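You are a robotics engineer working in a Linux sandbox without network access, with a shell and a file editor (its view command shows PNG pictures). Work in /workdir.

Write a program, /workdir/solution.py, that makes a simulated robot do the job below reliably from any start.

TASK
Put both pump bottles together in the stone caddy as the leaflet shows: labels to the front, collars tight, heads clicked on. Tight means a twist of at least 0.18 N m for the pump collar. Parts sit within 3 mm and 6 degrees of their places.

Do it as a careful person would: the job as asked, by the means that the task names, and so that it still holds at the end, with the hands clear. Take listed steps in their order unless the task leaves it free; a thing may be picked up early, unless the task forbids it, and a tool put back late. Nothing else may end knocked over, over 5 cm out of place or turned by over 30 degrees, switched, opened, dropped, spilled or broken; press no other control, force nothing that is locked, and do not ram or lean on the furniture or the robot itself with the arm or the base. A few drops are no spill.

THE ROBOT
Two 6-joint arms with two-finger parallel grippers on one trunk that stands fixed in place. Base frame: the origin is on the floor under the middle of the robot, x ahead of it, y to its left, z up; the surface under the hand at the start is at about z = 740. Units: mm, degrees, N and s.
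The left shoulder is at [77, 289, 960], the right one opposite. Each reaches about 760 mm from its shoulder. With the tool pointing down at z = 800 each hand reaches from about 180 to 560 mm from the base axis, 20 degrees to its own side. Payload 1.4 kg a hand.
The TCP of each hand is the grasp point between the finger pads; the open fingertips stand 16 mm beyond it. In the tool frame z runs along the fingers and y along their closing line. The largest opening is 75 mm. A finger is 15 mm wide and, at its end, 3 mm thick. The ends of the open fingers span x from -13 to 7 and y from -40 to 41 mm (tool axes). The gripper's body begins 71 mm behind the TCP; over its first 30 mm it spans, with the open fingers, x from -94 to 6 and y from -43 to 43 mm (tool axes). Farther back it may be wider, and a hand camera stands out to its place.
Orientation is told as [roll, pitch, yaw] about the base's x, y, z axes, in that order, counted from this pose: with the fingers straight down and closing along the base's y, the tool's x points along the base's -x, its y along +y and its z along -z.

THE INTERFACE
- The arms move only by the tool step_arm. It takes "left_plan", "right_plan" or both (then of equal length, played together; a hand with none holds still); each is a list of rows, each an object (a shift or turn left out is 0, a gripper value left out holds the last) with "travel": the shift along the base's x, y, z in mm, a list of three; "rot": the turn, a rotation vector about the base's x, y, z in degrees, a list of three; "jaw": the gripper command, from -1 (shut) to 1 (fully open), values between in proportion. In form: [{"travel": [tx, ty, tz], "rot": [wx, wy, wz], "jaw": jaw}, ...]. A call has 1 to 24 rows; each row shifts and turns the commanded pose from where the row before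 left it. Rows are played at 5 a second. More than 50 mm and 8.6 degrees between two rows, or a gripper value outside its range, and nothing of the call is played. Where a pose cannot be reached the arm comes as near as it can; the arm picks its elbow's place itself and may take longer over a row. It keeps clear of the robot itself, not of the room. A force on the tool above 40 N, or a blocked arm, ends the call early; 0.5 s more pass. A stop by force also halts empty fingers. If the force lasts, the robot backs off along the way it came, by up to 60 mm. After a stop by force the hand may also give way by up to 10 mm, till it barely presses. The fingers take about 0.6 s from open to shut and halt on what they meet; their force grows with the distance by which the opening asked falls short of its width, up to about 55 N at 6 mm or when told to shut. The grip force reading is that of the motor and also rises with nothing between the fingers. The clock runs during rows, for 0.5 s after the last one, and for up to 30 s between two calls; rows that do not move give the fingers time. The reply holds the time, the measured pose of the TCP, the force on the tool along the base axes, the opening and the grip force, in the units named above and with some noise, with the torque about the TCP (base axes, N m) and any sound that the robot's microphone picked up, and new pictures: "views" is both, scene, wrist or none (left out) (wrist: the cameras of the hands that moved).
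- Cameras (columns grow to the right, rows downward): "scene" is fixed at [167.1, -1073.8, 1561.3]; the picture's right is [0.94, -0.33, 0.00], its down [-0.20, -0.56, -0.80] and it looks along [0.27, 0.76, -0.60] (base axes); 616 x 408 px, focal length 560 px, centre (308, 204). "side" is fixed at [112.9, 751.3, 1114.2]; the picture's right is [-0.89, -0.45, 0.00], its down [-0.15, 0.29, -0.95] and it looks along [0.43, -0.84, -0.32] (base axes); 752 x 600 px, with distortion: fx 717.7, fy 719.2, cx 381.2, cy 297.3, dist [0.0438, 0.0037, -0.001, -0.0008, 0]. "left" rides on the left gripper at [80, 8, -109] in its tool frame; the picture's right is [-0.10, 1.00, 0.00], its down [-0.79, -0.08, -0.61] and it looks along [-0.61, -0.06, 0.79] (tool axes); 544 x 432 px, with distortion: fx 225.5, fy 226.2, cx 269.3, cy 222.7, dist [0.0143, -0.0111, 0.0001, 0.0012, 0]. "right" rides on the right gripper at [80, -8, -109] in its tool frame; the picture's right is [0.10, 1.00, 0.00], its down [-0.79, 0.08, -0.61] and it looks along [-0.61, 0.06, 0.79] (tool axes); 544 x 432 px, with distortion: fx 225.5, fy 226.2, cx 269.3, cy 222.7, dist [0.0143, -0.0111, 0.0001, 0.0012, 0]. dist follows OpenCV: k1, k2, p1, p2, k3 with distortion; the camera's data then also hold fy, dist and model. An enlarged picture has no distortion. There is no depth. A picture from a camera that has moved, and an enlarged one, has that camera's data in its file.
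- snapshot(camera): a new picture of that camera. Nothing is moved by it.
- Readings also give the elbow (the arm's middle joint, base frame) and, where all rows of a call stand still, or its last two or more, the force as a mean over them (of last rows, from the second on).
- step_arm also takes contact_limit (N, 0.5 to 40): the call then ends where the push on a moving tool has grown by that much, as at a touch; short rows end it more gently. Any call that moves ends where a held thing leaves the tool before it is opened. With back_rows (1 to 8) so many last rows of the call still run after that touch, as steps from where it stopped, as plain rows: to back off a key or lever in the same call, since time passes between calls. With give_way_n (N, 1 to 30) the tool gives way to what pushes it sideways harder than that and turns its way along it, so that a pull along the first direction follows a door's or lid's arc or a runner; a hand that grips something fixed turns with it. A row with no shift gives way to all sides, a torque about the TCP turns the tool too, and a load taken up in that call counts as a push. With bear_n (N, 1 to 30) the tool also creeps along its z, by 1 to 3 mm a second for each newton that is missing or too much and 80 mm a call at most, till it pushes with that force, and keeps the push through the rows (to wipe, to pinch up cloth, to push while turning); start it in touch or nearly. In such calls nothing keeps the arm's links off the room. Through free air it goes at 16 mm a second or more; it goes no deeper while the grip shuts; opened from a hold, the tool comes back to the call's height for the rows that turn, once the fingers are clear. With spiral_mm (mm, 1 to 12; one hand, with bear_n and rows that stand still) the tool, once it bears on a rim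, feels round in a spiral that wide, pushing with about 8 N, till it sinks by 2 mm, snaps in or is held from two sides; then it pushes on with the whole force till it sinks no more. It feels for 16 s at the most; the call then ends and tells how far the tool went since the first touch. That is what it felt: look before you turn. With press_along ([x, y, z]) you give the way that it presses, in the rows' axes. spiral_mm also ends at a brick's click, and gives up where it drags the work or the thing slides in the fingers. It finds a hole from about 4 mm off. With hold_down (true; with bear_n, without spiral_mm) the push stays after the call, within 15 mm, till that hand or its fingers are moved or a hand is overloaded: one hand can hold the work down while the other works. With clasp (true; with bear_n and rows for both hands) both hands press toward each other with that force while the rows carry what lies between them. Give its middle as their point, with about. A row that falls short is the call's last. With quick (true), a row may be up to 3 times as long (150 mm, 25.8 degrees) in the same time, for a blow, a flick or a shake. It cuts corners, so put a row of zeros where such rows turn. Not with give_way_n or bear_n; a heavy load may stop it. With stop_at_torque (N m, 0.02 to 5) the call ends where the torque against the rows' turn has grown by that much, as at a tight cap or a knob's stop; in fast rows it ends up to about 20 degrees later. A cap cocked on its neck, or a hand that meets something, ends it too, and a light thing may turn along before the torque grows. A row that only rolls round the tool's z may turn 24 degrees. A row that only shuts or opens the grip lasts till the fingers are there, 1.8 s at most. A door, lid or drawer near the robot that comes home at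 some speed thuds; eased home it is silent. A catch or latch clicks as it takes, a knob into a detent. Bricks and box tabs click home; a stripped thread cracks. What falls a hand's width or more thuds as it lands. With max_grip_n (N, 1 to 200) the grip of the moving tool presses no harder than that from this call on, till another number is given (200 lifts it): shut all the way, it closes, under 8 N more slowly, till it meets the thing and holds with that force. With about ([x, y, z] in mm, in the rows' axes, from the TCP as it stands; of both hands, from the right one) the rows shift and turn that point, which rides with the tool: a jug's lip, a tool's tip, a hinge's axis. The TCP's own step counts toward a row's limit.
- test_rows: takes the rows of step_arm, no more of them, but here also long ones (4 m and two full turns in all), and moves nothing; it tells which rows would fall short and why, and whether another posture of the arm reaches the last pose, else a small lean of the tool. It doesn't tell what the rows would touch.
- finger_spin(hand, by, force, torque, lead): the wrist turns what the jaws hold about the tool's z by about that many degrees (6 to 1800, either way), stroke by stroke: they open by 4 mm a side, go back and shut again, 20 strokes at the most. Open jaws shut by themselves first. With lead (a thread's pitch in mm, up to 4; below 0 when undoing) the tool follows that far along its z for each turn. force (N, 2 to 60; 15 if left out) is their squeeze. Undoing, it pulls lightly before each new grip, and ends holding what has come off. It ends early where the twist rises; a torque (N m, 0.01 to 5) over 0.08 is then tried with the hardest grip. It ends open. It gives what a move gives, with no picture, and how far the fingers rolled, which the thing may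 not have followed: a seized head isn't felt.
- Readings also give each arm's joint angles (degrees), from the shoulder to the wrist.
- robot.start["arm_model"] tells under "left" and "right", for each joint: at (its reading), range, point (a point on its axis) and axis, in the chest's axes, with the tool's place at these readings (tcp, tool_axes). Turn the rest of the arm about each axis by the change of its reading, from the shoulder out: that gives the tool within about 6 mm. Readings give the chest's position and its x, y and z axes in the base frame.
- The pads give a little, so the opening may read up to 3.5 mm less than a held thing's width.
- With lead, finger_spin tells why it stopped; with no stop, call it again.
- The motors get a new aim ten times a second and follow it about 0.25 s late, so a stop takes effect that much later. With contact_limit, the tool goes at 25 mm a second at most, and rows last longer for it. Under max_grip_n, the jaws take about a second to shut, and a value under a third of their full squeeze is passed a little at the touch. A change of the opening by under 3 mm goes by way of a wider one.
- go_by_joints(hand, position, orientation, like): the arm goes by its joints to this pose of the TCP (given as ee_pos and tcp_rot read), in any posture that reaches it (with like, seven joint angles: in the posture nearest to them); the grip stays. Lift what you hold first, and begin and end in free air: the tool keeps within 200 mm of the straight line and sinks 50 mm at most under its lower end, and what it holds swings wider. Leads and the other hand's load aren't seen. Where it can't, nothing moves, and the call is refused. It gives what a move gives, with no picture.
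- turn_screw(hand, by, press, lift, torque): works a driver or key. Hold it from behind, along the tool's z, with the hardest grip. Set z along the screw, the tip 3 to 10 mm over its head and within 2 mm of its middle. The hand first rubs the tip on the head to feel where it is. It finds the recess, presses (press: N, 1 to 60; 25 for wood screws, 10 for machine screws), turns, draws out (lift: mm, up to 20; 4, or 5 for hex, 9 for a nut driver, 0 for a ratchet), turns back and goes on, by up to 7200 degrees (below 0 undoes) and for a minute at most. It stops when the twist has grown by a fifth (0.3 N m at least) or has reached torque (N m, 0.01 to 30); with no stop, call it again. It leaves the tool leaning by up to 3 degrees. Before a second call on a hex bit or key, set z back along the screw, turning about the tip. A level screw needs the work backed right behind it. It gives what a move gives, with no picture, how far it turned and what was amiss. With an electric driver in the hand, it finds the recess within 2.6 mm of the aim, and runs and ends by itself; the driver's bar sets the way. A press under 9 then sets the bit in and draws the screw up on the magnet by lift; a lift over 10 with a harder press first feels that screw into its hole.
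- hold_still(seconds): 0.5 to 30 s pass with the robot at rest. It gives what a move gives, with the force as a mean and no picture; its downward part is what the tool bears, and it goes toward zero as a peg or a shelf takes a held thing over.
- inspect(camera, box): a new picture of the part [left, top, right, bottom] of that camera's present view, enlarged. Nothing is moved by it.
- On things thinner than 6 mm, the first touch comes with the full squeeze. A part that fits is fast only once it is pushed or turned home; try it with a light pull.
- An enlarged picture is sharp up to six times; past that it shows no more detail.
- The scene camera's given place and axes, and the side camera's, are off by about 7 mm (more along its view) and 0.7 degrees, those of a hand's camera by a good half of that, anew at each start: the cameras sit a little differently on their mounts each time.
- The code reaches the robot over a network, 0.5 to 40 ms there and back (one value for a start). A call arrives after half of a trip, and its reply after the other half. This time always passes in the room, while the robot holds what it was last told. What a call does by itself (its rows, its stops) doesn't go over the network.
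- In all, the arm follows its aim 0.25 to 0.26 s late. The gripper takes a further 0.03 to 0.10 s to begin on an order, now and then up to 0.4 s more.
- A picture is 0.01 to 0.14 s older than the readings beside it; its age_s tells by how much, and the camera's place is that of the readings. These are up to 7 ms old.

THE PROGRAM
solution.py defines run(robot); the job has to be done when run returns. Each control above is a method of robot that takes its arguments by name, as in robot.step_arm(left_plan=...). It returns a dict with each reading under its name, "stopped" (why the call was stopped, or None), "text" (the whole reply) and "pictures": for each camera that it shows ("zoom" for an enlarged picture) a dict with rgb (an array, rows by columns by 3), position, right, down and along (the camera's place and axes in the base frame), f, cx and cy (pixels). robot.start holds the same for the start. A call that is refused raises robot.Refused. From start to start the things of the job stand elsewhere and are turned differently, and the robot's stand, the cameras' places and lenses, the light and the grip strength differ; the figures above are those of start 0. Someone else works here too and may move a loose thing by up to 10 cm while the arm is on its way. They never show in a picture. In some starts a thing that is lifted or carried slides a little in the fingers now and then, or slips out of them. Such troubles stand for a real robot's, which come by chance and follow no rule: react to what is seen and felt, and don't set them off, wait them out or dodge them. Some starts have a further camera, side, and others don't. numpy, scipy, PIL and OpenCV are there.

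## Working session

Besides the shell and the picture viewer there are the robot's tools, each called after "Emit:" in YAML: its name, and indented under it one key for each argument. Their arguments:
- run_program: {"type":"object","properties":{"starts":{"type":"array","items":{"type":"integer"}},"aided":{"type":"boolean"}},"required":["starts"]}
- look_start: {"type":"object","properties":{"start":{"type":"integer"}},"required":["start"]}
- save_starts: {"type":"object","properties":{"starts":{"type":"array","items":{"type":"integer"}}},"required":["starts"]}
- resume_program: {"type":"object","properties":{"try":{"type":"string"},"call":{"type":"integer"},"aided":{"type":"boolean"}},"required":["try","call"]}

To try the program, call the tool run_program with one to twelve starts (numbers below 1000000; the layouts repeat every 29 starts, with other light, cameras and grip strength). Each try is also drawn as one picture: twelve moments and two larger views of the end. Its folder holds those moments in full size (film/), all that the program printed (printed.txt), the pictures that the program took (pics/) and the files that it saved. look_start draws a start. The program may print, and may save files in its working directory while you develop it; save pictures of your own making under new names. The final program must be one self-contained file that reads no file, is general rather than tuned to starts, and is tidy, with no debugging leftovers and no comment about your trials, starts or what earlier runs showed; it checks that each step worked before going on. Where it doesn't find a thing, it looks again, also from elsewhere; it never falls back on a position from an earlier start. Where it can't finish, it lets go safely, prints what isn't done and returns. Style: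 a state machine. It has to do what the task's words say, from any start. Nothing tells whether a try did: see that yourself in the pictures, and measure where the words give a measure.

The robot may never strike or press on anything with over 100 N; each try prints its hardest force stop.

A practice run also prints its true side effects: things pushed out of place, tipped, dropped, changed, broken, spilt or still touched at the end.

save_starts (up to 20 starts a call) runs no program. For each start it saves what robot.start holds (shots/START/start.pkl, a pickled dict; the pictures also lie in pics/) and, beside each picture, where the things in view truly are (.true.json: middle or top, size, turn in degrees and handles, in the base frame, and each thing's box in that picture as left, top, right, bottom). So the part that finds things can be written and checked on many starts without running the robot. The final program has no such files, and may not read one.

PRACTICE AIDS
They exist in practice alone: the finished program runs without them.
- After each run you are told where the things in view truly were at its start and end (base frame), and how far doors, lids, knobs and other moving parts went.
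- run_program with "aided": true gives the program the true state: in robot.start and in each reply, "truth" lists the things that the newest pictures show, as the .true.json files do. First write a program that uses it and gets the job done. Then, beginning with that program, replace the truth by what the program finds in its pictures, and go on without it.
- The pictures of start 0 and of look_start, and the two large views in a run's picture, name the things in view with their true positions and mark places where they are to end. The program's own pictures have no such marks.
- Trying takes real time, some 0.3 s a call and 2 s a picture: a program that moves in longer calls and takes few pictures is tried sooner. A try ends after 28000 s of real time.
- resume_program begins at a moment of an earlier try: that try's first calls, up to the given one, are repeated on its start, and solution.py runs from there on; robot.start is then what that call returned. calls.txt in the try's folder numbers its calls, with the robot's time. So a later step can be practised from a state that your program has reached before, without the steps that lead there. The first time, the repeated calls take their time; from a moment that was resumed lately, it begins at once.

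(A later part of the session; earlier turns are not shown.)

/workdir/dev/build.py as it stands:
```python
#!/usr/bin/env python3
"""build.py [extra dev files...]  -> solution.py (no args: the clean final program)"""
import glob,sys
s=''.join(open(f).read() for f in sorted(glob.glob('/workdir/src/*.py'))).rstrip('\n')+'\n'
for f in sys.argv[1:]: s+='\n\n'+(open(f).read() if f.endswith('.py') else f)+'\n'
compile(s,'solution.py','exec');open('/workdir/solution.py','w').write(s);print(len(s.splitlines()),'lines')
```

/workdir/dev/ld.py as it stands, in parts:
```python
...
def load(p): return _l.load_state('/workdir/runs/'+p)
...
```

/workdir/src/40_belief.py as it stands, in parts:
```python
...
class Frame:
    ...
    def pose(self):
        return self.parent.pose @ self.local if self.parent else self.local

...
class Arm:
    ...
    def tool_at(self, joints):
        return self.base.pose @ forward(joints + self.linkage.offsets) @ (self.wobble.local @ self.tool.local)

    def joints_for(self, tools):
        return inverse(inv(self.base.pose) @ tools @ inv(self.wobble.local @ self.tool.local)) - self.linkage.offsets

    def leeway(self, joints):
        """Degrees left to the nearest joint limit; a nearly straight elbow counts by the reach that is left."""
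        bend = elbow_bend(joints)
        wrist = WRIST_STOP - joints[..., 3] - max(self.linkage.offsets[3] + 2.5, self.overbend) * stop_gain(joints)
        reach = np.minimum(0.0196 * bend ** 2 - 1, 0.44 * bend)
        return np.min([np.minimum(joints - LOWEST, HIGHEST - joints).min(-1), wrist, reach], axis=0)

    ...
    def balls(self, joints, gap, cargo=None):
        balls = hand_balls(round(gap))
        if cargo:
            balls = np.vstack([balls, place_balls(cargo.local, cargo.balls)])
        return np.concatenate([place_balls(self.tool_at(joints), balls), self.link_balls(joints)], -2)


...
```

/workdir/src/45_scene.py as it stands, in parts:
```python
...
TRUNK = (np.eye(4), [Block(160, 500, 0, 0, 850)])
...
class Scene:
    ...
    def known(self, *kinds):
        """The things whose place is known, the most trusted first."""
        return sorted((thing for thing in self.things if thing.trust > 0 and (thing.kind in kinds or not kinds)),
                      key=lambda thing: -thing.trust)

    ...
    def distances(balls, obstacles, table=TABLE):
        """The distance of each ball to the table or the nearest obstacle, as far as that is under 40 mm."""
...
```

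Emit:
run_program:
  starts: [4011,4014,4023,4024,4025,4026,4027,4028,4029,4030,4031,4032]

```text
start 4011: the program ran to its end; ended at 698 s after 568 calls; force stops 0; side effects: none; picture: runs/051_start4011/film.png
truly, at the start (base frame, mm): stone caddy middle [514.0, -137.0, 756.0], turned -94.0 degrees; hand wash bottle middle [650.0, 68.0, 794.0], turned -49.0 degrees; pump barrel middle [505.0, -426.0, 752.0], turned -121.0 degrees; pump spring middle [363.0, -125.0, 753.0], turned 5.0 degrees; pump piston middle [628.0, -188.0, 764.0], turned -141.0 degrees; dish soap bottle middle [555.0, 156.0, 794.0], turned -70.0 degrees; pump barrel middle [369.0, -391.0, 751.0], turned 18.0 degrees; pump spring middle [599.0, -109.0, 753.0], turned -177.0 degrees; pump piston middle [412.0, -158.0, 764.0], turned -42.0 degrees; pump collar middle [401.0, 7.0, 755.0], turned -54.0 degrees; pump head middle [474.0, 189.0, 752.0], turned -157.0 degrees; pump collar middle [440.0, 105.0, 755.0], turned -50.0 degrees; pump head middle [579.0, 287.0, 752.0], turned -84.0 degrees; pump stand middle [622.0, -365.0, 778.0], turned -90.0 degrees
truly, at the end (base frame, mm): stone caddy middle [514.0, -137.0, 756.0], turned -94.0 degrees; hand wash bottle middle [517.0, -85.0, 802.0], turned -94.0 degrees; pump barrel middle [510.0, -189.0, 815.0], turned 167.0 degrees; pump spring middle [516.0, -85.0, 843.0], turned 53.0 degrees; pump piston middle [510.0, -189.0, 880.0], turned 134.0 degrees; dish soap bottle middle [510.0, -189.0, 802.0], turned -95.0 degrees; pump barrel middle [517.0, -86.0, 815.0], turned 53.0 degrees; pump spring middle [509.0, -190.0, 843.0], turned 121.0 degrees; pump piston middle [517.0, -86.0, 880.0], turned -112.0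 degrees; pump collar middle [517.0, -85.0, 858.0], turned -30.0 degrees; pump head middle [500.0, -188.0, 906.0], turned -94.0 degrees; pump collar middle [510.0, -189.0, 858.0], turned -146.0 degrees; pump head middle [506.0, -85.0, 906.0], turned -94.0 degrees; pump stand middle [622.0, -365.0, 778.0], turned -90.0 degrees
Both pump bottles are put together.

start 4014: the program ran to its end; ended at 695 s after 570 calls; force stops 0; side effects: none; picture: runs/051_start4014/film.png
truly, at the start (base frame, mm): stone caddy middle [488.0, -163.0, 756.0], turned -89.0 degrees; hand wash bottle middle [627.0, -37.0, 794.0], turned -96.0 degrees; pump barrel middle [377.0, -396.0, 752.0], turned -176.0 degrees; pump spring middle [325.0, -591.0, 753.0], turned 92.0 degrees; pump piston middle [363.0, -237.0, 764.0], turned -159.0 degrees; dish soap bottle middle [649.0, 114.0, 794.0], turned -93.0 degrees; pump barrel middle [643.0, -251.0, 752.0], turned -85.0 degrees; pump spring middle [483.0, -303.0, 753.0], turned 56.0 degrees; pump piston middle [649.0, -308.0, 764.0], turned 20.0 degrees; pump collar middle [336.0, -65.0, 755.0], turned 40.0 degrees; pump head middle [451.0, 28.0, 752.0], turned -124.0 degrees; pump collar middle [336.0, 46.0, 755.0], turned -55.0 degrees; pump head middle [427.0, 198.0, 752.0], turned -117.0 degrees; pump stand middle [572.0, -415.0, 778.0], turned -90.0 degrees
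truly, at the end (base frame, mm): stone caddy middle [488.0, -163.0, 756.0], turned -89.0 degrees; hand wash bottle middle [488.0, -111.0, 802.0], turned -89.0 degrees; pump barrel middle [490.0, -215.0, 815.0], turned 40.0 degrees; pump spring middle [490.0, -216.0, 843.0], turned -136.0 degrees; pump piston middle [490.0, -215.0, 880.0], turned -177.0 degrees; dish soap bottle middle [490.0, -215.0, 802.0], turned -90.0 degrees; pump barrel middle [487.0, -111.0, 815.0], turned 52.0 degrees; pump spring middle [487.0, -110.0, 843.0], turned 175.0 degrees; pump piston middle [488.0, -111.0, 880.0], turned -20.0 degrees; pump collar middle [490.0, -215.0, 858.0], turned 29.0 degrees; pump head middle [479.0, -215.0, 907.0], turned -89.0 degrees; pump collar middle [488.0, -111.0, 858.0], turned -88.0 degrees; pump head middle [477.0, -111.0, 906.0], turned -88.0 degrees; pump stand middle [572.0, -415.0, 778.0], turned -90.0 degrees
Both pump bottles are put together.

start 4023: the program ran to its end; ended at 725 s after 592 calls; force stops 0; side effects: none; picture: runs/051_start4023/film.png
truly, at the start (base frame, mm): stone caddy middle [440.0, -98.0, 756.0], turned -13.0 degrees; hand wash bottle middle [483.0, 143.0, 794.0], turned -23.0 degrees; pump barrel middle [667.0, -86.0, 752.0], turned -140.0 degrees; pump spring middle [384.0, -246.0, 753.0], turned -135.0 degrees; pump piston middle [443.0, -248.0, 764.0], turned -131.0 degrees; dish soap bottle middle [589.0, 122.0, 794.0], turned -133.0 degrees; pump barrel middle [408.0, -379.0, 752.0], turned -167.0 degrees; pump spring middle [338.0, -256.0, 753.0], turned -129.0 degrees; pump piston middle [686.0, -215.0, 764.0], turned -64.0 degrees; pump collar middle [321.0, 45.0, 755.0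], turned -75.0 degrees; pump head middle [475.0, 220.0, 752.0], turned -73.0 degrees; pump collar middle [360.0, 167.0, 755.0], turned -92.0 degrees; pump head middle [357.0, 297.0, 752.0], turned -94.0 degrees; pump stand middle [572.0, -315.0, 778.0], turned -90.0 degrees
truly, at the end (base frame, mm): stone caddy middle [440.0, -98.0, 756.0], turned -13.0 degrees; hand wash bottle middle [390.0, -86.0, 802.0], turned -14.0 degrees; pump barrel middle [390.0, -86.0, 815.0], turned 98.0 degrees; pump spring middle [392.0, -86.0, 843.0], turned -139.0 degrees; pump piston middle [492.0, -109.0, 880.0], turned -159.0 degrees; dish soap bottle middle [491.0, -110.0, 802.0], turned -14.0 degrees; pump barrel middle [491.0, -110.0, 815.0], turned 43.0 degrees; pump spring middle [493.0, -110.0, 843.0], turned -60.0 degrees; pump piston middle [390.0, -86.0, 880.0], turned -91.0 degrees; pump collar middle [491.0, -110.0, 858.0], turned -50.0 degrees; pump head middle [388.0, -96.0, 906.0], turned -13.0 degrees; pump collar middle [390.0, -86.0, 858.0], turned -150.0 degrees; pump head middle [489.0, -120.0, 906.0], turned -13.0 degrees; pump stand middle [572.0, -315.0, 778.0], turned -90.0 degrees
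Both pump bottles are put together.

start 4024: the program ran to its end; ended at 686 s after 555 calls; force stops 0; side effects: none; picture: runs/051_start4024/film.png
truly, at the start (base frame, mm): stone caddy middle [440.0, -28.0, 756.0], turned -74.0 degrees; hand wash bottle middle [471.0, 157.0, 794.0], turned -108.0 degrees; pump barrel middle [403.0, -241.0, 752.0], turned 7.0 degrees; pump spring middle [412.0, -351.0, 753.0], turned -4.0 degrees; pump piston middle [377.0, -458.0, 764.0], turned 43.0 degrees; dish soap bottle middle [498.0, 265.0, 794.0], turned -109.0 degrees; pump barrel middle [293.0, -46.0, 752.0], turned 36.0 degrees; pump spring middle [342.0, -385.0, 753.0], turned 158.0 degrees; pump piston middle [448.0, -225.0, 764.0], turned 168.0 degrees; pump collar middle [370.0, 165.0, 755.0], turned -102.0 degrees; pump head middle [298.0, 257.0, 752.0], turned -100.0 degrees; pump collar middle [306.0, 196.0, 755.0], turned 87.0 degrees; pump head middle [414.0, 284.0, 752.0], turned 24.0 degrees; pump stand middle [522.0, -265.0, 778.0], turned -90.0 degrees
truly, at the end (base frame, mm): stone caddy middle [440.0, -28.0, 756.0], turned -74.0 degrees; hand wash bottle middle [426.0, 22.0, 802.0], turned -76.0 degrees; pump barrel middle [454.0, -78.0, 815.0], turned 59.0 degrees; pump spring middle [455.0, -79.0, 843.0], turned -27.0 degrees; pump piston middle [454.0, -78.0, 880.0], turned 18.0 degrees; dish soap bottle middle [454.0, -78.0, 802.0], turned -75.0 degrees; pump barrel middle [426.0, 22.0, 815.0], turned 59.0 degrees; pump spring middle [426.0, 21.0, 843.0], turned -99.0 degrees; pump piston middle [426.0, 22.0, 880.0], turned 130.0 degrees; pump collar middle [426.0, 22.0, 858.0], turned 151.0 degrees; pump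 head middle [416.0, 19.0, 906.0], turned -74.0 degrees; pump collar middle [454.0, -78.0, 858.0], turned 12.0 degrees; pump head middle [444.0, -81.0, 906.0], turned -74.0 degrees; pump stand middle [522.0, -265.0, 778.0], turned -90.0 degrees
Both pump bottles are put together.

start 4025: the program ran to its end; ended at 728 s after 588 calls; force stops 0; side effects: none; picture: runs/051_start4025/film.png
truly, at the start (base frame, mm): stone caddy middle [542.0, 5.0, 756.0], turned -81.0 degrees; hand wash bottle middle [631.0, 173.0, 794.0], turned -62.0 degrees; pump barrel middle [355.0, -136.0, 753.0], turned -99.0 degrees; pump spring middle [405.0, 119.0, 753.0], turned -109.0 degrees; pump piston middle [474.0, -417.0, 764.0], turned -36.0 degrees; dish soap bottle middle [734.0, 226.0, 794.0], turned -65.0 degrees; pump barrel middle [409.0, -24.0, 752.0], turned -60.0 degrees; pump spring middle [436.0, 73.0, 753.0], turned -49.0 degrees; pump piston middle [476.0, -238.0, 764.0], turned -27.0 degrees; pump collar middle [516.0, 199.0, 755.0], turned -47.0 degrees; pump head middle [585.0, 305.0, 752.0], turned -70.0 degrees; pump collar middle [412.0, 216.0, 755.0], turned -72.0 degrees; pump head middle [451.0, 395.0, 752.0], turned 89.0 degrees; pump stand middle [622.0, -215.0, 778.0], turned -90.0 degrees
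truly, at the end (base frame, mm): stone caddy middle [542.0, 5.0, 756.0], turned -81.0 degrees; hand wash bottle middle [534.0, 56.0, 802.0], turned -82.0 degrees; pump barrel middle [534.0, 56.0, 815.0], turned 134.0 degrees; pump spring middle [533.0, 56.0, 843.0], turned -60.0 degrees; pump piston middle [534.0, 56.0, 880.0], turned -66.0 degrees; dish soap bottle middle [550.0, -47.0, 802.0], turned -83.0 degrees; pump barrel middle [550.0, -47.0, 815.0], turned 29.0 degrees; pump spring middle [549.0, -47.0, 843.0], turned -108.0 degrees; pump piston middle [550.0, -47.0, 880.0], turned -76.0 degrees; pump collar middle [534.0, 56.0, 858.0], turned -120.0 degrees; pump head middle [540.0, -49.0, 906.0], turned -81.0 degrees; pump collar middle [550.0, -47.0, 858.0], turned -166.0 degrees; pump head middle [524.0, 55.0, 906.0], turned -81.0 degrees
Both pump bottles are put together.

start 4026: the program ran to its end; ended at 787 s after 642 calls; force stops 0; side effects: none; picture: runs/051_start4026/film.png
truly, at the start (base frame, mm): stone caddy middle [532.0, -30.0, 756.0], turned -56.0 degrees; hand wash bottle middle [514.0, 158.0, 794.0], turned -58.0 degrees; pump barrel middle [598.0, -528.0, 752.0], turned 97.0 degrees; pump spring middle [366.0, -384.0, 753.0], turned 71.0 degrees; pump piston middle [386.0, -87.0, 764.0], turned 9.0 degrees; dish soap bottle middle [692.0, 248.0, 794.0], turned -93.0 degrees; pump barrel middle [695.0, -82.0, 752.0], turned -157.0 degrees; pump spring middle [486.0, -364.0, 753.0], turned 96.0 degrees; pump piston middle [540.0, -425.0, 764.0], turned -172.0 degrees; pump collar middle [365.0, 23.0, 755.0], turned -93.0 degrees; pump head middle [462.0, 280.0, 752.0], turned -134.0 degrees; pump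 collar middle [372.0, 87.0, 755.0], turned -23.0 degrees; pump head middle [379.0, 304.0, 752.0], turned -57.0 degrees; pump stand middle [622.0, -265.0, 778.0], turned -90.0 degrees
truly, at the end (base frame, mm): stone caddy middle [532.0, -30.0, 756.0], turned -56.0 degrees; hand wash bottle middle [503.0, 13.0, 802.0], turned -57.0 degrees; pump barrel middle [503.0, 12.0, 815.0], turned 52.0 degrees; pump spring middle [562.0, -73.0, 843.0], turned 42.0 degrees; pump piston middle [503.0, 13.0, 880.0], turned 63.0 degrees; dish soap bottle middle [562.0, -73.0, 802.0], turned -57.0 degrees; pump barrel middle [562.0, -73.0, 815.0], turned 56.0 degrees; pump spring middle [504.0, 11.0, 843.0], turned 142.0 degrees; pump piston middle [562.0, -73.0, 880.0], turned 152.0 degrees; pump collar middle [503.0, 13.0, 858.0], turned -142.0 degrees; pump head middle [553.0, -80.0, 906.0], turned -55.0 degrees; pump collar middle [562.0, -73.0, 858.0], turned -27.0 degrees; pump head middle [494.0, 7.0, 906.0], turned -56.0 degrees
Both pump bottles are put together.

start 4027: the program ran to its end; ended at 794 s after 624 calls; force stops 0; side effects: none; picture: runs/051_start4027/film.png
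truly, at the start (base frame, mm): stone caddy middle [528.0, -166.0, 756.0], turned 42.0 degrees; hand wash bottle middle [651.0, 52.0, 794.0], turned 73.0 degrees; pump barrel middle [324.0, -343.0, 752.0], turned 6.0 degrees; pump spring middle [404.0, -20.0, 753.0], turned 127.0 degrees; pump piston middle [389.0, -137.0, 764.0], turned -44.0 degrees; dish soap bottle middle [476.0, 32.0, 794.0], turned -77.0 degrees; pump barrel middle [409.0, -442.0, 752.0], turned -25.0 degrees; pump spring middle [652.0, -342.0, 753.0], turned -26.0 degrees; pump piston middle [388.0, -304.0, 764.0], turned -83.0 degrees; pump collar middle [346.0, -4.0, 755.0], turned -66.0 degrees; pump head middle [360.0, 178.0, 752.0], turned -80.0 degrees; pump collar middle [322.0, 75.0, 755.0], turned -103.0 degrees; pump head middle [469.0, 271.0, 752.0], turned -108.0 degrees; pump stand middle [572.0, -365.0, 778.0], turned -90.0 degrees
truly, at the end (base frame, mm): stone caddy middle [528.0, -166.0, 756.0], turned 41.0 degrees; hand wash bottle middle [489.0, -201.0, 802.0], turned 40.0 degrees; pump barrel middle [490.0, -201.0, 815.0], turned 33.0 degrees; pump spring middle [567.0, -131.0, 843.0], turned 97.0 degrees; pump piston middle [490.0, -201.0, 880.0], turned -157.0 degrees; dish soap bottle middle [567.0, -132.0, 802.0], turned 40.0 degrees; pump barrel middle [567.0, -131.0, 815.0], turned 57.0 degrees; pump spring middle [489.0, -200.0, 843.0], turned 12.0 degrees; pump piston middle [568.0, -132.0, 880.0], turned -27.0 degrees; pump collar middle [489.0, -201.0, 858.0], turned -161.0 degrees; pump head middle [497.0, -209.0, 907.0], turned 41.0 degrees; pump collar middle [567.0, -132.0, 858.0], turned -77.0 degrees; pump head middle [574.0, -139.0, 906.0], turned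 41.0 degrees; pump stand middle [572.0, -365.0, 778.0], turned -90.0 degrees
Both pump bottles are put together.

start 4028: the program ran to its end; ended at 700 s after 566 calls; force stops 0; side effects: none; picture: runs/051_start4028/film.png
truly, at the start (base frame, mm): stone caddy middle [462.0, 7.0, 756.0], turned -80.0 degrees; hand wash bottle middle [608.0, 123.0, 794.0], turned -111.0 degrees; pump barrel middle [389.0, -190.0, 752.0], turned -138.0 degrees; pump spring middle [462.0, -244.0, 753.0], turned 149.0 degrees; pump piston middle [507.0, -158.0, 764.0], turned -43.0 degrees; dish soap bottle middle [527.0, 344.0, 794.0], turned -124.0 degrees; pump barrel middle [576.0, -74.0, 752.0], turned 178.0 degrees; pump spring middle [654.0, -293.0, 753.0], turned -133.0 degrees; pump piston middle [518.0, -366.0, 764.0], turned -76.0 degrees; pump collar middle [336.0, 132.0, 755.0], turned -121.0 degrees; pump head middle [372.0, 344.0, 752.0], turned -90.0 degrees; pump collar middle [383.0, 226.0, 755.0], turned -116.0 degrees; pump head middle [497.0, 435.0, 752.0], turned -63.0 degrees; pump stand middle [572.0, -215.0, 778.0], turned -90.0 degrees
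truly, at the end (base frame, mm): stone caddy middle [462.0, 7.0, 756.0], turned -80.0 degrees; hand wash bottle middle [453.0, 59.0, 802.0], turned -82.0 degrees; pump barrel middle [471.0, -44.0, 815.0], turned 57.0 degrees; pump spring middle [470.0, -45.0, 843.0], turned -102.0 degrees; pump piston middle [453.0, 58.0, 880.0], turned -33.0 degrees; dish soap bottle middle [471.0, -44.0, 802.0], turned -81.0 degrees; pump barrel middle [453.0, 58.0, 815.0], turned -1.0 degrees; pump spring middle [454.0, 59.0, 843.0], turned -80.0 degrees; pump piston middle [471.0, -44.0, 880.0], turned -104.0 degrees; pump collar middle [471.0, -44.0, 858.0], turned 159.0 degrees; pump head middle [443.0, 57.0, 906.0], turned -80.0 degrees; pump collar middle [453.0, 59.0, 858.0], turned 179.0 degrees; pump head middle [461.0, -45.0, 906.0], turned -82.0 degrees; pump stand middle [572.0, -215.0, 778.0], turned -90.0 degrees
Both pump bottles are put together.

start 4029: the program ran to its end; ended at 930 s after 770 calls; force stops 0; side effects: none; picture: runs/051_start4029/film.png
truly, at the start (base frame, mm): stone caddy middle [468.0, -22.0, 756.0], turned 90.0 degrees; hand wash bottle middle [591.0, 236.0, 794.0], turned -80.0 degrees; pump barrel middle [674.0, -185.0, 752.0], turned 134.0 degrees; pump spring middle [459.0, -156.0, 753.0], turned -171.0 degrees; pump piston middle [572.0, 19.0, 764.0], turned 31.0 degrees; dish soap bottle middle [701.0, 224.0, 794.0], turned -90.0 degrees; pump barrel middle [509.0, -451.0, 752.0], turned -118.0 degrees; pump spring middle [326.0, -303.0, 753.0], turned 80.0 degrees; pump piston middle [653.0, -311.0, 764.0], turned 162.0 degrees; pump collar middle [477.0, 189.0, 755.0], turned -112.0 degrees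; pump head middle [390.0, 295.0, 752.0], turned -80.0 degrees; pump collar middle [361.0, 151.0, 755.0], turned -75.0 degrees; pump head middle [421.0, 424.0, 752.0], turned 3.0 degrees; pump stand middle [572.0, -215.0, 778.0], turned -90.0 degrees
truly, at the end (base frame, mm): stone caddy middle [468.0, -22.0, 756.0], turned 90.0 degrees; hand wash bottle middle [468.0, -74.0, 802.0], turned 89.0 degrees; pump piston middle [468.0, -74.0, 880.0], turned 5.0 degrees; dish soap bottle middle [468.0, 30.0, 802.0], turned 91.0 degrees; pump piston middle [468.0, 30.0, 880.0], turned -129.0 degrees; pump collar middle [468.0, 30.0, 858.0], turned -53.0 degrees; pump head middle [478.0, 30.0, 906.0], turned 90.0 degrees; pump collar middle [468.0, -74.0, 858.0], turned 172.0 degrees; pump head middle [479.0, -74.0, 906.0], turned 90.0 degrees; pump stand middle [571.0, -216.0, 778.0], turned -90.0 degrees
Setback in carry: the right arm was stopped: stopped in row 10 (right hand): the held thing left the tool; the commanded pose is now the measured one.
Setback in approach: the head is not where it was.
Setback in approach: the left hand was held back.
Setback in approach: the head is not where it was.
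Both pump bottles are put together.

start 4030: the program ran to its end; ended at 795 s after 674 calls; force stops 0; side effects: none; picture: runs/051_start4030/film.png
truly, at the start (base frame, mm): stone caddy middle [510.0, -114.0, 756.0], turned -76.0 degrees; hand wash bottle middle [594.0, 79.0, 794.0], turned -79.0 degrees; pump barrel middle [331.0, -572.0, 752.0], turned 2.0 degrees; pump spring middle [347.0, -86.0, 753.0], turned -77.0 degrees; pump piston middle [616.0, -215.0, 764.0], turned 11.0 degrees; dish soap bottle middle [529.0, 167.0, 794.0], turned -108.0 degrees; pump barrel middle [346.0, -222.0, 752.0], turned 156.0 degrees; pump spring middle [399.0, -381.0, 753.0], turned -9.0 degrees; pump piston middle [762.0, -388.0, 764.0], turned -152.0 degrees; pump collar middle [319.0, -8.0, 755.0], turned -88.0 degrees; pump head middle [426.0, 143.0, 752.0], turned -118.0 degrees; pump collar middle [328.0, 94.0, 755.0], turned 61.0 degrees; pump head middle [401.0, 268.0, 752.0], turned -63.0 degrees; pump stand middle [572.0, -365.0, 778.0], turned -90.0 degrees
truly, at the end (base frame, mm): stone caddy middle [510.0, -114.0, 756.0], turned -76.0 degrees; hand wash bottle middle [498.0, -64.0, 802.0], turned -78.0 degrees; pump barrel middle [498.0, -64.0, 815.0], turned 54.0 degrees; pump spring middle [521.0, -165.0, 843.0], turned -7.0 degrees; pump piston middle [498.0, -64.0, 880.0], turned -33.0 degrees; dish soap bottle middle [523.0, -165.0, 802.0], turned -76.0 degrees; pump barrel middle [523.0, -165.0, 815.0], turned 51.0 degrees; pump spring middle [496.0, -64.0, 843.0], turned 91.0 degrees; pump piston middle [523.0, -165.0, 880.0], turned 174.0 degrees; pump collar middle [523.0, -165.0, 858.0], turned -113.0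 degrees; pump head middle [512.0, -168.0, 905.0], turned -76.0 degrees; pump collar middle [498.0, -64.0, 858.0], turned 112.0 degrees; pump head middle [487.0, -66.0, 906.0], turned -76.0 degrees; pump stand middle [572.0, -366.0, 778.0], turned -90.0 degrees
Setback in approach: the collar is not where it was.
Both pump bottles are put together.

start 4031: the program ran to its end; ended at 715 s after 602 calls; force stops 0; side effects: none; picture: runs/051_start4031/film.png
truly, at the start (base frame, mm): stone caddy middle [503.0, -45.0, 756.0], turned -111.0 degrees; hand wash bottle middle [620.0, 161.0, 794.0], turned -94.0 degrees; pump barrel middle [330.0, -395.0, 751.0], turned -19.0 degrees; pump spring middle [547.0, -380.0, 753.0], turned 36.0 degrees; pump piston middle [497.0, -222.0, 764.0], turned 51.0 degrees; dish soap bottle middle [575.0, 246.0, 794.0], turned -108.0 degrees; pump barrel middle [344.0, -174.0, 752.0], turned 158.0 degrees; pump spring middle [696.0, -201.0, 753.0], turned -99.0 degrees; pump piston middle [694.0, -71.0, 764.0], turned 157.0 degrees; pump collar middle [323.0, 46.0, 755.0], turned -71.0 degrees; pump head middle [487.0, 177.0, 752.0], turned 162.0 degrees; pump collar middle [380.0, 134.0, 755.0], turned -58.0 degrees; pump head middle [388.0, 331.0, 752.0], turned -85.0 degrees; pump stand middle [572.0, -265.0, 778.0], turned -90.0 degrees
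truly, at the end (base frame, mm): stone caddy middle [503.0, -45.0, 756.0], turned -111.0 degrees; hand wash bottle middle [522.0, 3.0, 802.0], turned -112.0 degrees; pump barrel middle [522.0, 3.0, 815.0], turned 101.0 degrees; pump spring middle [521.0, 3.0, 843.0], turned -3.0 degrees; pump piston middle [522.0, 3.0, 880.0], turned 28.0 degrees; dish soap bottle middle [485.0, -93.0, 802.0], turned -112.0 degrees; pump barrel middle [484.0, -94.0, 815.0], turned 73.0 degrees; pump spring middle [483.0, -94.0, 843.0], turned -126.0 degrees; pump piston middle [484.0, -93.0, 880.0], turned 84.0 degrees; pump collar middle [522.0, 3.0, 858.0], turned -44.0 degrees; pump head middle [474.0, -90.0, 906.0], turned -111.0 degrees; pump collar middle [485.0, -93.0, 858.0], turned 177.0 degrees; pump head middle [512.0, 7.0, 906.0], turned -111.0 degrees; pump stand middle [572.0, -265.0, 778.0], turned -90.0 degrees
Setback in approach: the spring is not where it was.
Both pump bottles are put together.

start 4032: the program ran to its end; ended at 777 s after 651 calls; force stops 0; side effects: none; picture: runs/051_start4032/film.png
truly, at the start (base frame, mm): stone caddy middle [570.0, -202.0, 756.0], turned -25.0 degrees; hand wash bottle middle [532.0, 22.0, 794.0], turned -113.0 degrees; pump barrel middle [714.0, -546.0, 752.0], turned 27.0 degrees; pump spring middle [499.0, -538.0, 753.0], turned 172.0 degrees; pump piston middle [401.0, -444.0, 764.0], turned -16.0 degrees; dish soap bottle middle [558.0, 150.0, 794.0], turned -90.0 degrees; pump barrel middle [394.0, -223.0, 752.0], turned -24.0 degrees; pump spring middle [397.0, -572.0, 753.0], turned -63.0 degrees; pump piston middle [567.0, -642.0, 764.0], turned 4.0 degrees; pump collar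 middle [416.0, -25.0, 755.0], turned -73.0 degrees; pump head middle [453.0, 141.0, 752.0], turned -102.0 degrees; pump collar middle [454.0, 73.0, 755.0], turned -74.0 degrees; pump head middle [562.0, 219.0, 752.0], turned -74.0 degrees; pump stand middle [622.0, -415.0, 778.0], turned -90.0 degrees
truly, at the end (base frame, mm): stone caddy middle [570.0, -202.0, 756.0], turned -25.0 degrees; hand wash bottle middle [523.0, -181.0, 802.0], turned -25.0 degrees; pump barrel middle [523.0, -180.0, 815.0], turned 32.0 degrees; pump spring middle [617.0, -224.0, 843.0], turned -46.0 degrees; pump piston middle [617.0, -224.0, 880.0], turned -60.0 degrees; dish soap bottle middle [617.0, -224.0, 802.0], turned -26.0 degrees; pump barrel middle [617.0, -224.0, 815.0], turned 49.0 degrees; pump spring middle [524.0, -180.0, 843.0], turned -87.0 degrees; pump piston middle [523.0, -180.0, 880.0], turned -20.0 degrees; pump collar middle [617.0, -224.0, 858.0], turned -51.0 degrees; pump head middle [519.0, -190.0, 906.0], turned -25.0 degrees; pump collar middle [523.0, -181.0, 858.0], turned -118.0 degrees; pump head middle [613.0, -234.0, 906.0], turned -25.0 degrees
Both pump bottles are put together.
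```

```bash
cd /workdir && python dev/build.py && cmp solution.py old/solution_v12.py; grep -H SETBACK runs/051_*/log.txt | cut -c1-200
```

```text
2747 lines
runs/051_start4029/log.txt:[280 t284 c51] SETBACK carry the right arm was stopped: stopped in row 10 (right hand): the held thing left the tool; the commanded pose is now the measured one
runs/051_start4029/log.txt:[622 t784 c101] SETBACK approach the head is not where it was
runs/051_start4029/log.txt:[661 t826 c109] SETBACK approach the left hand was held back
runs/051_start4029/log.txt:[715 t884 c128] SETBACK approach the head is not where it was
runs/051_start4030/log.txt:[502 t562 c80] SETBACK approach the collar is not where it was
runs/051_start4031/log.txt:[237 t224 c46] SETBACK approach the spring is not where it was
```

```bash
cd /workdir && awk -F'[][ ]' '$2>=616 && $2<=730' runs/051_start4029/log.txt | sed -E 's/(left|right) joints allow.*//' | cut -c1-215 | head -120
```

```text
[617 t774 c96]   fit 425 left green m0.85 s0.19 x2 step [-0.6 -1.1  0.7 -0.   0.  -0. ] scale 5.3
[617 t774 c96]        green at [466.7  27.9 802.5] tilt 0.1 yaw 90.2
[617 t774 c96]   fit 426 scene green m0.95 s0.22 x2 step [-2.4 -1.8  2.3 -0.1 -0.  -0.3] scale 2.4
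[617 t774 c96]        green at [467.4  28.1 802.5] tilt 0.2 yaw 90.0
[617 t774 c96]   fit 427 side green m0.88 s0.30 x0 step [ 2.1  1.1  0.9  0.   0.  -0.2] scale 5.0
[617 t774 c96]        green at [467.4  28.1 802.5] tilt 0.2 yaw 89.9
[617 t774 c97]   fit 428 left collar m0.99 s0.88 x1 step [-0.2  0.7 -0.2  0.1 -0.4  0.4] scale 6.3
[617 t774 c97]   fit 429 scene collar m0.93 s0.34 x0 step [-0.6 -0.1 -0.3  0.3 -0.2 -0. ] scale 2.5
[617 t774 c97]   fit 430 side collar m0.93 s0.36 x0 step [-2.1 -1.1 -1.2  0.1  0.1 -0.1] scale 5.1
[617 t774 c97]   fit 431 left collar m0.99 s0.88 x1 step [-0.2  0.7 -0.2  0.1 -0.4  0.4] scale 6.3
[617 t774 c97]        collar at [467.   27.9 858.7] tilt 0.5 yaw 89.6
[617 t774 c97]   fit 432 scene collar m0.94 s0.34 x0 step [-0.3 -0.3 -0.1  0.1 -0.1  0. ] scale 2.5
[617 t774 c97]        collar at [467.3  27.9 858.5] tilt 0.5 yaw 89.7
[617 t774 c97]   fit 433 side collar m0.94 s0.37 x0 step [-2.1 -1.3 -0.8  0.   0.1 -0. ] scale 5.1
[617 t774 c97]        collar at [467.3  28.  858.5] tilt 0.5 yaw 89.6
[618 t776 c97]     left 3 rows [ 0.8 -0.4  1.2]  -> [464.3  29.4 866.2] F [ 2.7 -3.4 -2.1] T [0.03, -0.04, 0.06] gap 55.2 0.0  
[619 t778 c97]     left 5 rows [ 0.5  0.9 69.3]  -> [465.1  30.5 936.6] F [ 2.6 -2.3  1.2] T [-0.01, -0.04, 0.01] gap 55.2 0.0  
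[619 t778 c97] SEAT collar [ 0.1  0.1 95.4  0.3 -0.4 -0.3] tilt 0.45 True
[619 t778 c97] == choose
[619 t778 c100] MOVE head amber left hold 0 cost 1.68 final False lean 42.0 from [391. 293. 752.] to [343.  -5.] pick [ -4.  22. 149. -31.  -8. -11.]
[619 t778 c100] == approach
[620 t784 c100]     left 13 rows [ -69.1  264.5 -138.1]  -> [395.8 293.5 797.7] F [ 2.3 -0.8 -2.5] T [0.01, 0.06, 0.07] gap 48.5 0.0  
[621 t784 c101]   fit 434 left head m0.00 s1.00 x0 step [-0.6 -0.1  0.1  0.   0.1  2.9] scale 7.3
[622 t784 c101]   fit 435 left head m0.09 s1.00 x12 step [ 28.  -10.8  -3.8  -0.7  -0.7  -0.3] scale 4.3
[622 t784 c101] SETBACK approach the head is not where it was
[622 t784 c101] == recover
[624 t786 c101]     left 1 rows [0 0 0]  -> [395.4 293.6 797.2] F [-0.7  0.  -0.1] T [-0.05, 0.01, 0.0] gap 48.5 0.1  
[625 t788 c101]     left 4 rows [-0.   0.2 40. ]  -> [395.7 294.6 837.1] F [-1.   0.  -2.3] T [-0.01, -0.06, 0.02] gap 48.5 0.0  
[626 t788 c101]   fit 436 left caddy m1.00 s0.24 x0 step [ 1.3 -1.  -1.6  0.1 -0.3  0.3] scale 6.6
[626 t788 c101]        caddy at [468.1 -24.4 755.9] tilt 0.1 yaw 90.2
[627 t788 c101]   fit 437 scene caddy m0.98 s0.45 x0 step [ 0.8  0.5 -0.8 -0.1 -0.1  0. ] scale 2.4
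[627 t788 c101]        caddy at [467.8 -24.5 755.9] tilt 0.1 yaw 90.3
[629 t788 c102]   blob side grey [249. 216.] 3648 [('head', 776, 28)]
[630 t788 c102]   blob side grey [ 328. -677.] 581 []
[631 t788 c102]   blob side grey [423. 212.] 1333 [('head', 1182, 0), ('collar', 655, 0)]
[631 t788 c103]   fit 438 side head m1.00 s1.00 x0 step [ 1.5  0.1 -0.8 -0.  -0.  -0.2] scale 6.0
[631 t788 c103]        head at [418.4 213.5 752.5] tilt 0.0 yaw -64.3
[633 t788 c103]   fit 439 scene head m1.00 s0.66 x2 step [-1.1  0.2 -1.8 -0.3 -0.1 -1.2] scale 2.1
[633 t788 c103]        head at [418.7 213.  752.3] tilt 0.2 yaw -65.5
[634 t788 c103]   blob scene grey [ 262. -349.] 1423 [('head', 1268, 0)]
[636 t788 c103]   fit 440 left head m0.99 s1.00 x0 step [ 0.3  0.3 -0.5  0.1 -0.  -0. ] scale 6.6
[636 t788 c103]        head at [418.7 213.  752.3] tilt 0.2 yaw -65.5
[636 t788 c103] KNOWN {} lea[906  24]t3 cad[467 -24]t3 sta[ 572 -220]t3 hea[418 213]t3 hea[421 422]t3
[636 t788 c103] == choose
[636 t788 c107] MOVE head amber right hold 0 cost 2.39 final False lean 48.0 from [419. 213. 752.] to [353.  13.] pick [59. 68. 59. 10. 20. 21.]
[636 t788 c107] == approach
[637 t796 c107]     left 7 rows [-161.    36.2  165.1]  -> [ 232.6  330.  1001.2] F [ 0.3  0.  -0.4] T [-0.03, -0.04, -0.02] gap 48.5 0.0  
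[638 t801 c107]     right 19 rows [ 187.6  549.3 -196.8]  -> [421.7 217.8 802.9] F [-3.6 -7.5  0.5] T [-0.01, 0.03, 0.04] gap 48.1 0.0  
[639 t801 c107]   fit 441 right head m1.00 s1.00 x1 step [ 1.7  0.6  0.2  0.2  0.  -0.5] scale 7.9
[639 t801 c107]        head at [419.4 212.1 752.3] tilt 0.2 yaw -66.0
[640 t802 c107]     right 2 rows [  1.4  -0.8 -11. ]  -> [424.1 217.6 792.8] F [-4.5 -8.2  2.1] T [0.01, -0.08, 0.0] gap 48.1 0.0  
[641 t803 c107]     right 3 rows [ -0.4   0.4 -24.9]  -> [424.5 217.5 769.6] F [ 1.   2.8 -0.6] T [-0.05, 0.07, 0.0] gap 48.1 0.0  
[642 t803 c108]   fit 442 right head m1.00 s1.00 x2 step [ 0.2 -0.3  0.7  0.1  0.1 -0.1] scale 10.4
[642 t803 c108]        head at [419.4 211.8 752.3] tilt 0.2 yaw -66.0
[643 t804 c108]     right 1 rows [-0.6 -0.1 -2.9]  -> [423.1 218.  766.6] F [ 0.4 -0.5  0.6] T [-0.04, 0.02, 0.03] gap 48.1 0.2  
[644 t805 c108]     right 1 rows [ 0.  -0.2 -0.3]  -> [423.  217.7 765.9] F [-0.8  0.5  1.3] T [-0.01, 0.01, 0.01] gap 48.1 0.0  
[644 t805 c108] == grasp
[645 t806 c108]     right 1 rows [0 0 0] {'max_grip_n': 55} -> [423.  217.7 766. ] F [-0.6 -1.1  1. ] T [-0.05, 0.03, -0.02] gap 32.5 52.3  
[646 t807 c108]     right 4 rows [ 0.2 -0.7 40.2]  -> [423.6 215.6 802.3] F [ 1.4  2.8 -2. ] T [0.02, -0.03, 0.02] gap 33.7 0.7  
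[647 t807 c108]   fit 443 right head m1.00 s0.63 x0 step [-0.2  0.5 -0.   0.5  0.2 -0.5] scale 9.2
[647 t807 c108]        head at [419.2 210.4 788.6] tilt 0.4 yaw -66.6
[647 t807 c108] == carry
[648 t810 c108]     right 9 rows [ -75.  -203.9    1. ]  -> [346.9  11.8 805.5] F [0.8 1.4 1. ] T [-0.05, 0.08, -0.05] gap 32.6 52.2  
[649 t810 c108]   fit 444 right head m1.00 s0.58 x0 step [-0.   0.2 -0.1  0.1 -0.   0.1] scale 9.3
[649 t810 c108]        head at [344.7   4.7 795.1] tilt 0.8 yaw -35.8
[649 t810 c108] == set_down
[650 t811 c108]     right 4 rows [  0.1   0.1 -33.9]  -> [346.7  13.2 772.2] F [-0.4 -0.5  3. ] T [-0.04, 0.05, 0.04] gap 32.6 52.0  
[651 t812 c108]     right 1 rows [ 0.5 -0.5 -0.8]  -> [348.1  13.6 771.5] F [-1.5 -1.1  0.6] T [0.02, 0.0, 0.02] gap 32.6 52.2  
[652 t812 c108]   fit 445 right head m1.00 s0.59 x0 step [ 0. -0. -0. -0. -0.  0.] scale 10.0
[652 t812 c108]        head at [345.8   5.6 760.9] tilt 0.1 yaw -35.5
[653 t813 c108]     right 3 rows [-0.1 -0.6 -8.3]  -> [348.3  11.6 763.4] F [-1.2  1.1  1.3] T [-0.04, 0.07, -0.01] gap 32.6 51.8  
[654 t814 c108]     right 1 rows [0 0 0]  -> [348.2  11.7 763.5] F [-0.6  0.  -1. ] T [0.03, -0.01, -0.02] gap 46.8 0.1  
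[655 t815 c108]     right 4 rows [ 0.2 -0.8 41. ]  -> [348.5  10.9 803.3] F [-0.1 -0.7 -2.3] T [-0.02, -0.05, 0.02] gap 46.8 0.0  
[656 t815 c108]   fit 446 right head m0.99 s1.00 x0 step [ 0.1 -0.5 -0.3 -0.1 -0.  -1.4] scale 6.6
[656 t815 c108]        head at [346.5   4.  752.5] tilt 0.0 yaw -37.0
[656 t815 c108] == choose
[656 t815 c109] MOVE head amber left hold 0 cost 0.57 final True lean 42.0 from [346.   4. 752.] to [468. -76.] pick [-32.  47.  93.  45.  43.  95.]
[656 t815 c109] == approach
[657 t820 c109]     right 12 rows [-113.8 -341.7  198.9]  -> [ 235.4 -328.9 1000.7] F [1.5 0.3 1.8] T [-0.01, -0.05, 0.04] gap 46.8 0.1  
[658 t824 c109]     left 19 rows [ 120.7 -311.7 -196.7]  -> [354.4  18.  805.3] F [-4.3  1.5  0.6] T [-0.02, -0.01, 0.0] gap 48.5 0.1  
[659 t824 c109]   fit 447 left head m0.98 s1.00 x1 step [-0.2 -0.3 -0.4 -0.5  0.   0. ] scale 6.4
[659 t824 c109]        head at [346.4   4.1 752.4] tilt 0.1 yaw -37.0
[660 t825 c109]     left 2 rows [ -0.1   0.4 -12.2]  -> [354.7  18.2 793.7] F [-2.9  1.2  0.7] T [0.06, 0.0, -0.01] gap 48.5 0.1  
[661 t826 c109]     left 3 rows [ -0.2  -0.1 -25.3]  -> [375.    5.9 776.3] F [ 0.8 -0.2  6.9] T [-0.35, -0.45, 0.0] gap 48.5 0.1  
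[661 t826 c109] SETBACK approach the left hand was held back
[661 t826 c109] == recover
[663 t828 c109]     left 1 rows [0 0 0]  -> [377.    4.7 777.8] F [-0.6  0.2  0.8] T [-0.03, -0.04, -0.02] gap 48.5 0.0  
[664 t829 c109]     left 4 rows [-1.4  2.1 41.2]  -> [374.1   8.3 815.9] F [-0.1 -1.1 -1.6] T [0.02, 0.0, 0.01] gap 48.5 0.1  
[665 t829 c109]   fit 448 left caddy m0.97 s0.23 x1 step [ 0.8 -2.2 -0.1 -0.   0.   0. ] scale 4.7
[665 t829 c109]        caddy at [469.9 -23.7 755.9] tilt 0.1 yaw 90.3
[666 t829 c109]   fit 449 scene caddy m1.00 s0.49 x3 step [-0.6  1.8 -0.2 -0.  -0.  -0.1] scale 2.4
[666 t829 c109]        caddy at [468.4 -24.5 755.9] tilt 0.1 yaw 90.2
[667 t829 c110]   fit 450 side caddy m1.00 s0.19 x0 step [ 0.1  0.1 -0.  -0.   0.1  0. ] scale 4.7
[667 t829 c110]        caddy at [468.4 -24.4 755.9] tilt 0.1 yaw 90.2
[669 t829 c110]   blob side grey [ 385. -676.] 738 []
[671 t829 c110]   fit 451 scene head m0.04 s1.00 x1 step [-0.6  0.7  0.3 -0.  -0.  -0.1] scale 2.3
[672 t829 c110]   blob scene grey [ 262. -349.] 1446 [('head', 1270, 0)]
[673 t829 c111]   blob scene grey [381.  -9.] 76 []
[675 t829 c111]   fit 452 left head m0.02 s1.00 x0 step [ 0.2  0.1 -0.  -0.  -0.  -0. ] scale 7.3
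[676 t829 c111]   blob left grey [420.  34.] 6411 [('head', 756, 0), ('collar', 569, 0)]
[677 t829 c111]   blob left grey [373.  -7.] 1739 [('head', 532, 0)]
[677 t829 c111]   fit 453 left head m1.00 s0.74 x1 step [-0.   0.3  0.3 -0.4 -0.1 -0.1] scale 4.9
[677 t829 c111]        head at [362.3  -7.8 752.5] tilt 0.1 yaw -53.9
[677 t829 c111] KNOWN {} lea[906  24]t3 cad[468 -24]t3 sta[ 572 -220]t3 hea[421 422]t3 hea[345   3]t1 hea[362  -7]t1
[677 t829 c111] == choose
[677 t829 c119] MOVE head amber left hold 0 cost 4.28 final True lean 48.0 from [422. 423. 752.] to [469. -76.] pick [ 35.  50.  92.  55.  46. 109.]
[677 t829 c119] == approach
[678 t842 c119]     left 12 rows [ 45.3 431.7 -14.6]  -> [417.8 440.7 803. ] F [-2.5 -2.   1.4] T [0.01, 0.07, 0.02] gap 48.5 0.0  
[679 t842 c119]   fit 454 left head m0.97 s1.00 x1 step [-1.2  0.5  0.3 -0.1  0.1 -0.3] scale 6.8
[679 t842 c119]        head at [421.2 423.  752.3] tilt 0.1 yaw 2.9
[680 t843 c119]     left 2 rows [ -0.7  -0.5 -12.1]  -> [417.4 440.2 791.2] F [-0.2 -0.7  1.4] T [0.01, 0.0, 0.0] gap 48.5 0.1  
[681 t844 c119]     left 3 rows [  0.1   0.1 -25.5]  -> [418.  440.6 765.8] F [ 2.2  1.2 -0.4] T [0.01, 0.02, 0.03] gap 48.5 0.1  
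[682 t844 c119]   fit 455 left head m1.00 s1.00 x0 step [-0.1  0.5  0.2  0.   0.  -0. ] scale 8.9
[682 t844 c119]        head at [421.1 423.2 752.3] tilt 0.2 yaw 2.8
[683 t845 c119]     left 1 rows [-0.1  0.1 -3.2]  -> [417.8 440.3 762.1] F [0.1 0.4 1.3] T [0.0, -0.02, -0.01] gap 48.5 0.0  
[683 t845 c119] == grasp
[684 t846 c119]     left 1 rows [0 0 0] {'max_grip_n': 55} -> [418.1 439.8 761.8] F [0.8 0.5 0.2] T [0.02, 0.02, 0.01] gap 32.6 51.9  
[685 t848 c119]     left 4 rows [ 0.5 -1.  39.7]  -> [418.3 438.9 801.7] F [ 3.   2.9 -1. ] T [0.02, 0.01, 0.01] gap 32.6 51.5  
[686 t848 c119]   fit 456 left head m0.99 s0.60 x0 step [ 0.  -0.7  0.5 -0.3  0.2  0.2] scale 8.3
[686 t848 c119]        head at [421.  422.6 792.7] tilt 0.4 yaw 3.0
```

```bash
cd /workdir && cat dev/ld.py | head -30; ls runs/051_start4029/st | tail -8; cat > tmp/s.py <<'E'
from dev.ld import *
np.set_printoptions(precision=1,suppress=True,linewidth=160)
j=load('051_start4029/st/661_recover.pkl')
m=j.move;arm=m.arm
print('joints',arm.joints,'aim',arm.aim,'offs',arm.linkage.offsets)
for nm,q in (('now',arm.joints),('aim',arm.aim),('grip',arm.joints_for(m.thing.pose@m.grip))):
    b=arm.balls(q,arm.gap)
    print(nm,'tool',arm.tool_at(q)[:3,3],'cam',(arm.tool_at(q)@arm.camera.local)[:3,3],'leeway',arm.leeway(q))
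    for t in j.scene.known():
        d=j.scene.distances(b,[(t.pose,t.blocks)],0);i=d.argmin()
        if d[i]<30: print('   ',t.kind,t.middle,round(d[i],1),i,b[i])
    d=j.scene.distances(b,[TRUNK]);o=np.argsort(d)[:40];print('   table/trunk',[(int(i),round(float(d[i]),1)) for i in o if i>30][:5],len(b))
E
export OMP_NUM_THREADS=1; python -m tmp.s
```

```text
from dev.lib import *
import dev.lib as _l, pickle as _pickle
_l._pickle=_pickle
class Spy: pass
_l.Spy=Spy
exec(open('/workdir/dev/state.py').read(),_l.__dict__)
def load(p): return _l.load_state('/workdir/runs/'+p)
import glob as _glob
@functools.lru_cache
def _picmap(run):
    ns=[int(l.split()[0]) for l in open(f'/workdir/runs/{run}/calls.txt') if 'inspect' in l or 'snapshot' in l]
    fs=sorted((f for f in _glob.glob(f'/workdir/runs/{run}/pics/*.png') if '/000_' not in f),key=lambda f:int(f.split('/')[-1].split('_')[0]))
    return {n:f[:-4] for n,f in zip(ns,fs)}
def picfile(run,n): return _picmap(run).get(n)
def picof(job,run,n,cam=None):
    import json
    f=picfile(run,n);d=json.load(open(f+'.json'));d['rgb']=cv2.imread(f+'.png')[...,::-1]
    if cam is None:
        cams=job.scene.fixed_cameras;cam=min(cams,key=lambda c:norm(c.pose[:3,3]-d['position']))
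        if norm(cam.pose[:3,3]-d['position'])>80:
            import re
            nm=[m.group(1) for l in open(f'/workdir/runs/{run}/log.txt') for m in [re.match(r'\[(?:%d|%d|%d) .* fit \d+ (left|right) '%(n,n+1,n+2),l)] if m][0]
            cam=[a.camera for a in job.scene.arms if a.name==nm][0]
    for a in job.scene.arms:
        if cam is a.camera: a.follow(camera_pose(d)@inv(a.mount))
    return Picture(cam,d)
def drawfit(fit):
    im=fit.picture.rgb[...,::-1].copy();t=fit.trace
    for p,o,f in zip(t.pixels,t.outer,fit.found): cv2.circle(im,tuple(int(v) for v in np.round(p)),1,(0,255,0) if f and o else (255,255,0) if f else (0,0,255) if o else (255,0,255),-1)
    return im
715_recover.pkl
730_choose.pkl
736_grasp.pkl
742_insert.pkl
75_grasp.pkl
763_choose.pkl
89_choose.pkl
96_grasp.pkl
joints [-32.1  45.8  92.4  41.5  43.   95.8] aim [-32.2  46.7  93.1  45.7  43.   95.6] offs [-0.   1.3 -0.  -1.3 -0.2  0.9]
now tool [377.2   4.9 774.7] cam [457.5 106.3 802.6] leeway 22.193085148622217
    caddy [467.9 -24.4 755.9] 16.6 29 [404.2  -3.  784.6   3.8]
    green [467.3  28.2 802.5] -1.2 81 [426.5  27.8 839.3  17.2]
    barrel [467.3  28.2 815.3] 10.5 81 [426.5  27.8 839.3  17.2]
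    collar [467.2  28.1 858.5] 3.3 81 [426.5  27.8 839.3  17.2]
    head [346.4   4.1 752.4] -8.3 2 [354.5  14.4 758.2   1.6]
    piston [467.5  27.8 880.4] 18.4 81 [426.5  27.8 839.3  17.2]
    spring [467.3  28.1 843.5] 15.2 81 [426.5  27.8 839.3  17.2]
   table/trunk [(36, 41.4), (90, 46.9), (37, 47.5), (93, 47.9), (91, 48.2)] 115
aim tool [356.6  17.6 765.8] cam [439.  117.8 792.2] leeway 22.42731756487092
    caddy [467.9 -24.4 755.9] 23.3 45 [394.5  15.  791.6   8.9]
    green [467.3  28.2 802.5] 13.7 81 [411.4  37.2 827.   17.2]
    barrel [467.3  28.2 815.3] 26.3 81 [411.4  37.2 827.   17.2]
    collar [467.2  28.1 858.5] 22.4 81 [411.4  37.2 827.   17.2]
    head [346.4   4.1 752.4] 6.8 3 [373.1  -2.7 751.9   1.6]
   table/trunk [(37, 35.6), (36, 35.6), (92, 38.2), (91, 38.2), (90, 38.2)] 115
grip tool [356.6  17.6 762.9] cam [439.  117.8 789.2] leeway 22.442353119440696
    caddy [467.9 -24.4 755.9] 21.6 45 [394.5  15.  788.6   8.9]
    green [467.3  28.2 802.5] 13.7 81 [411.4  37.2 824.1  17.2]
    barrel [467.3  28.2 815.3] 26.3 81 [411.4  37.2 824.1  17.2]
    collar [467.2  28.1 858.5] 23.7 81 [411.4  37.2 824.1  17.2]
    head [346.4   4.1 752.4] 6.8 3 [373.1  -2.7 749.    1.6]
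   table/trunk [(37, 32.6), (36, 32.6), (92, 35.3), (91, 35.3), (90, 35.3)] 115
```

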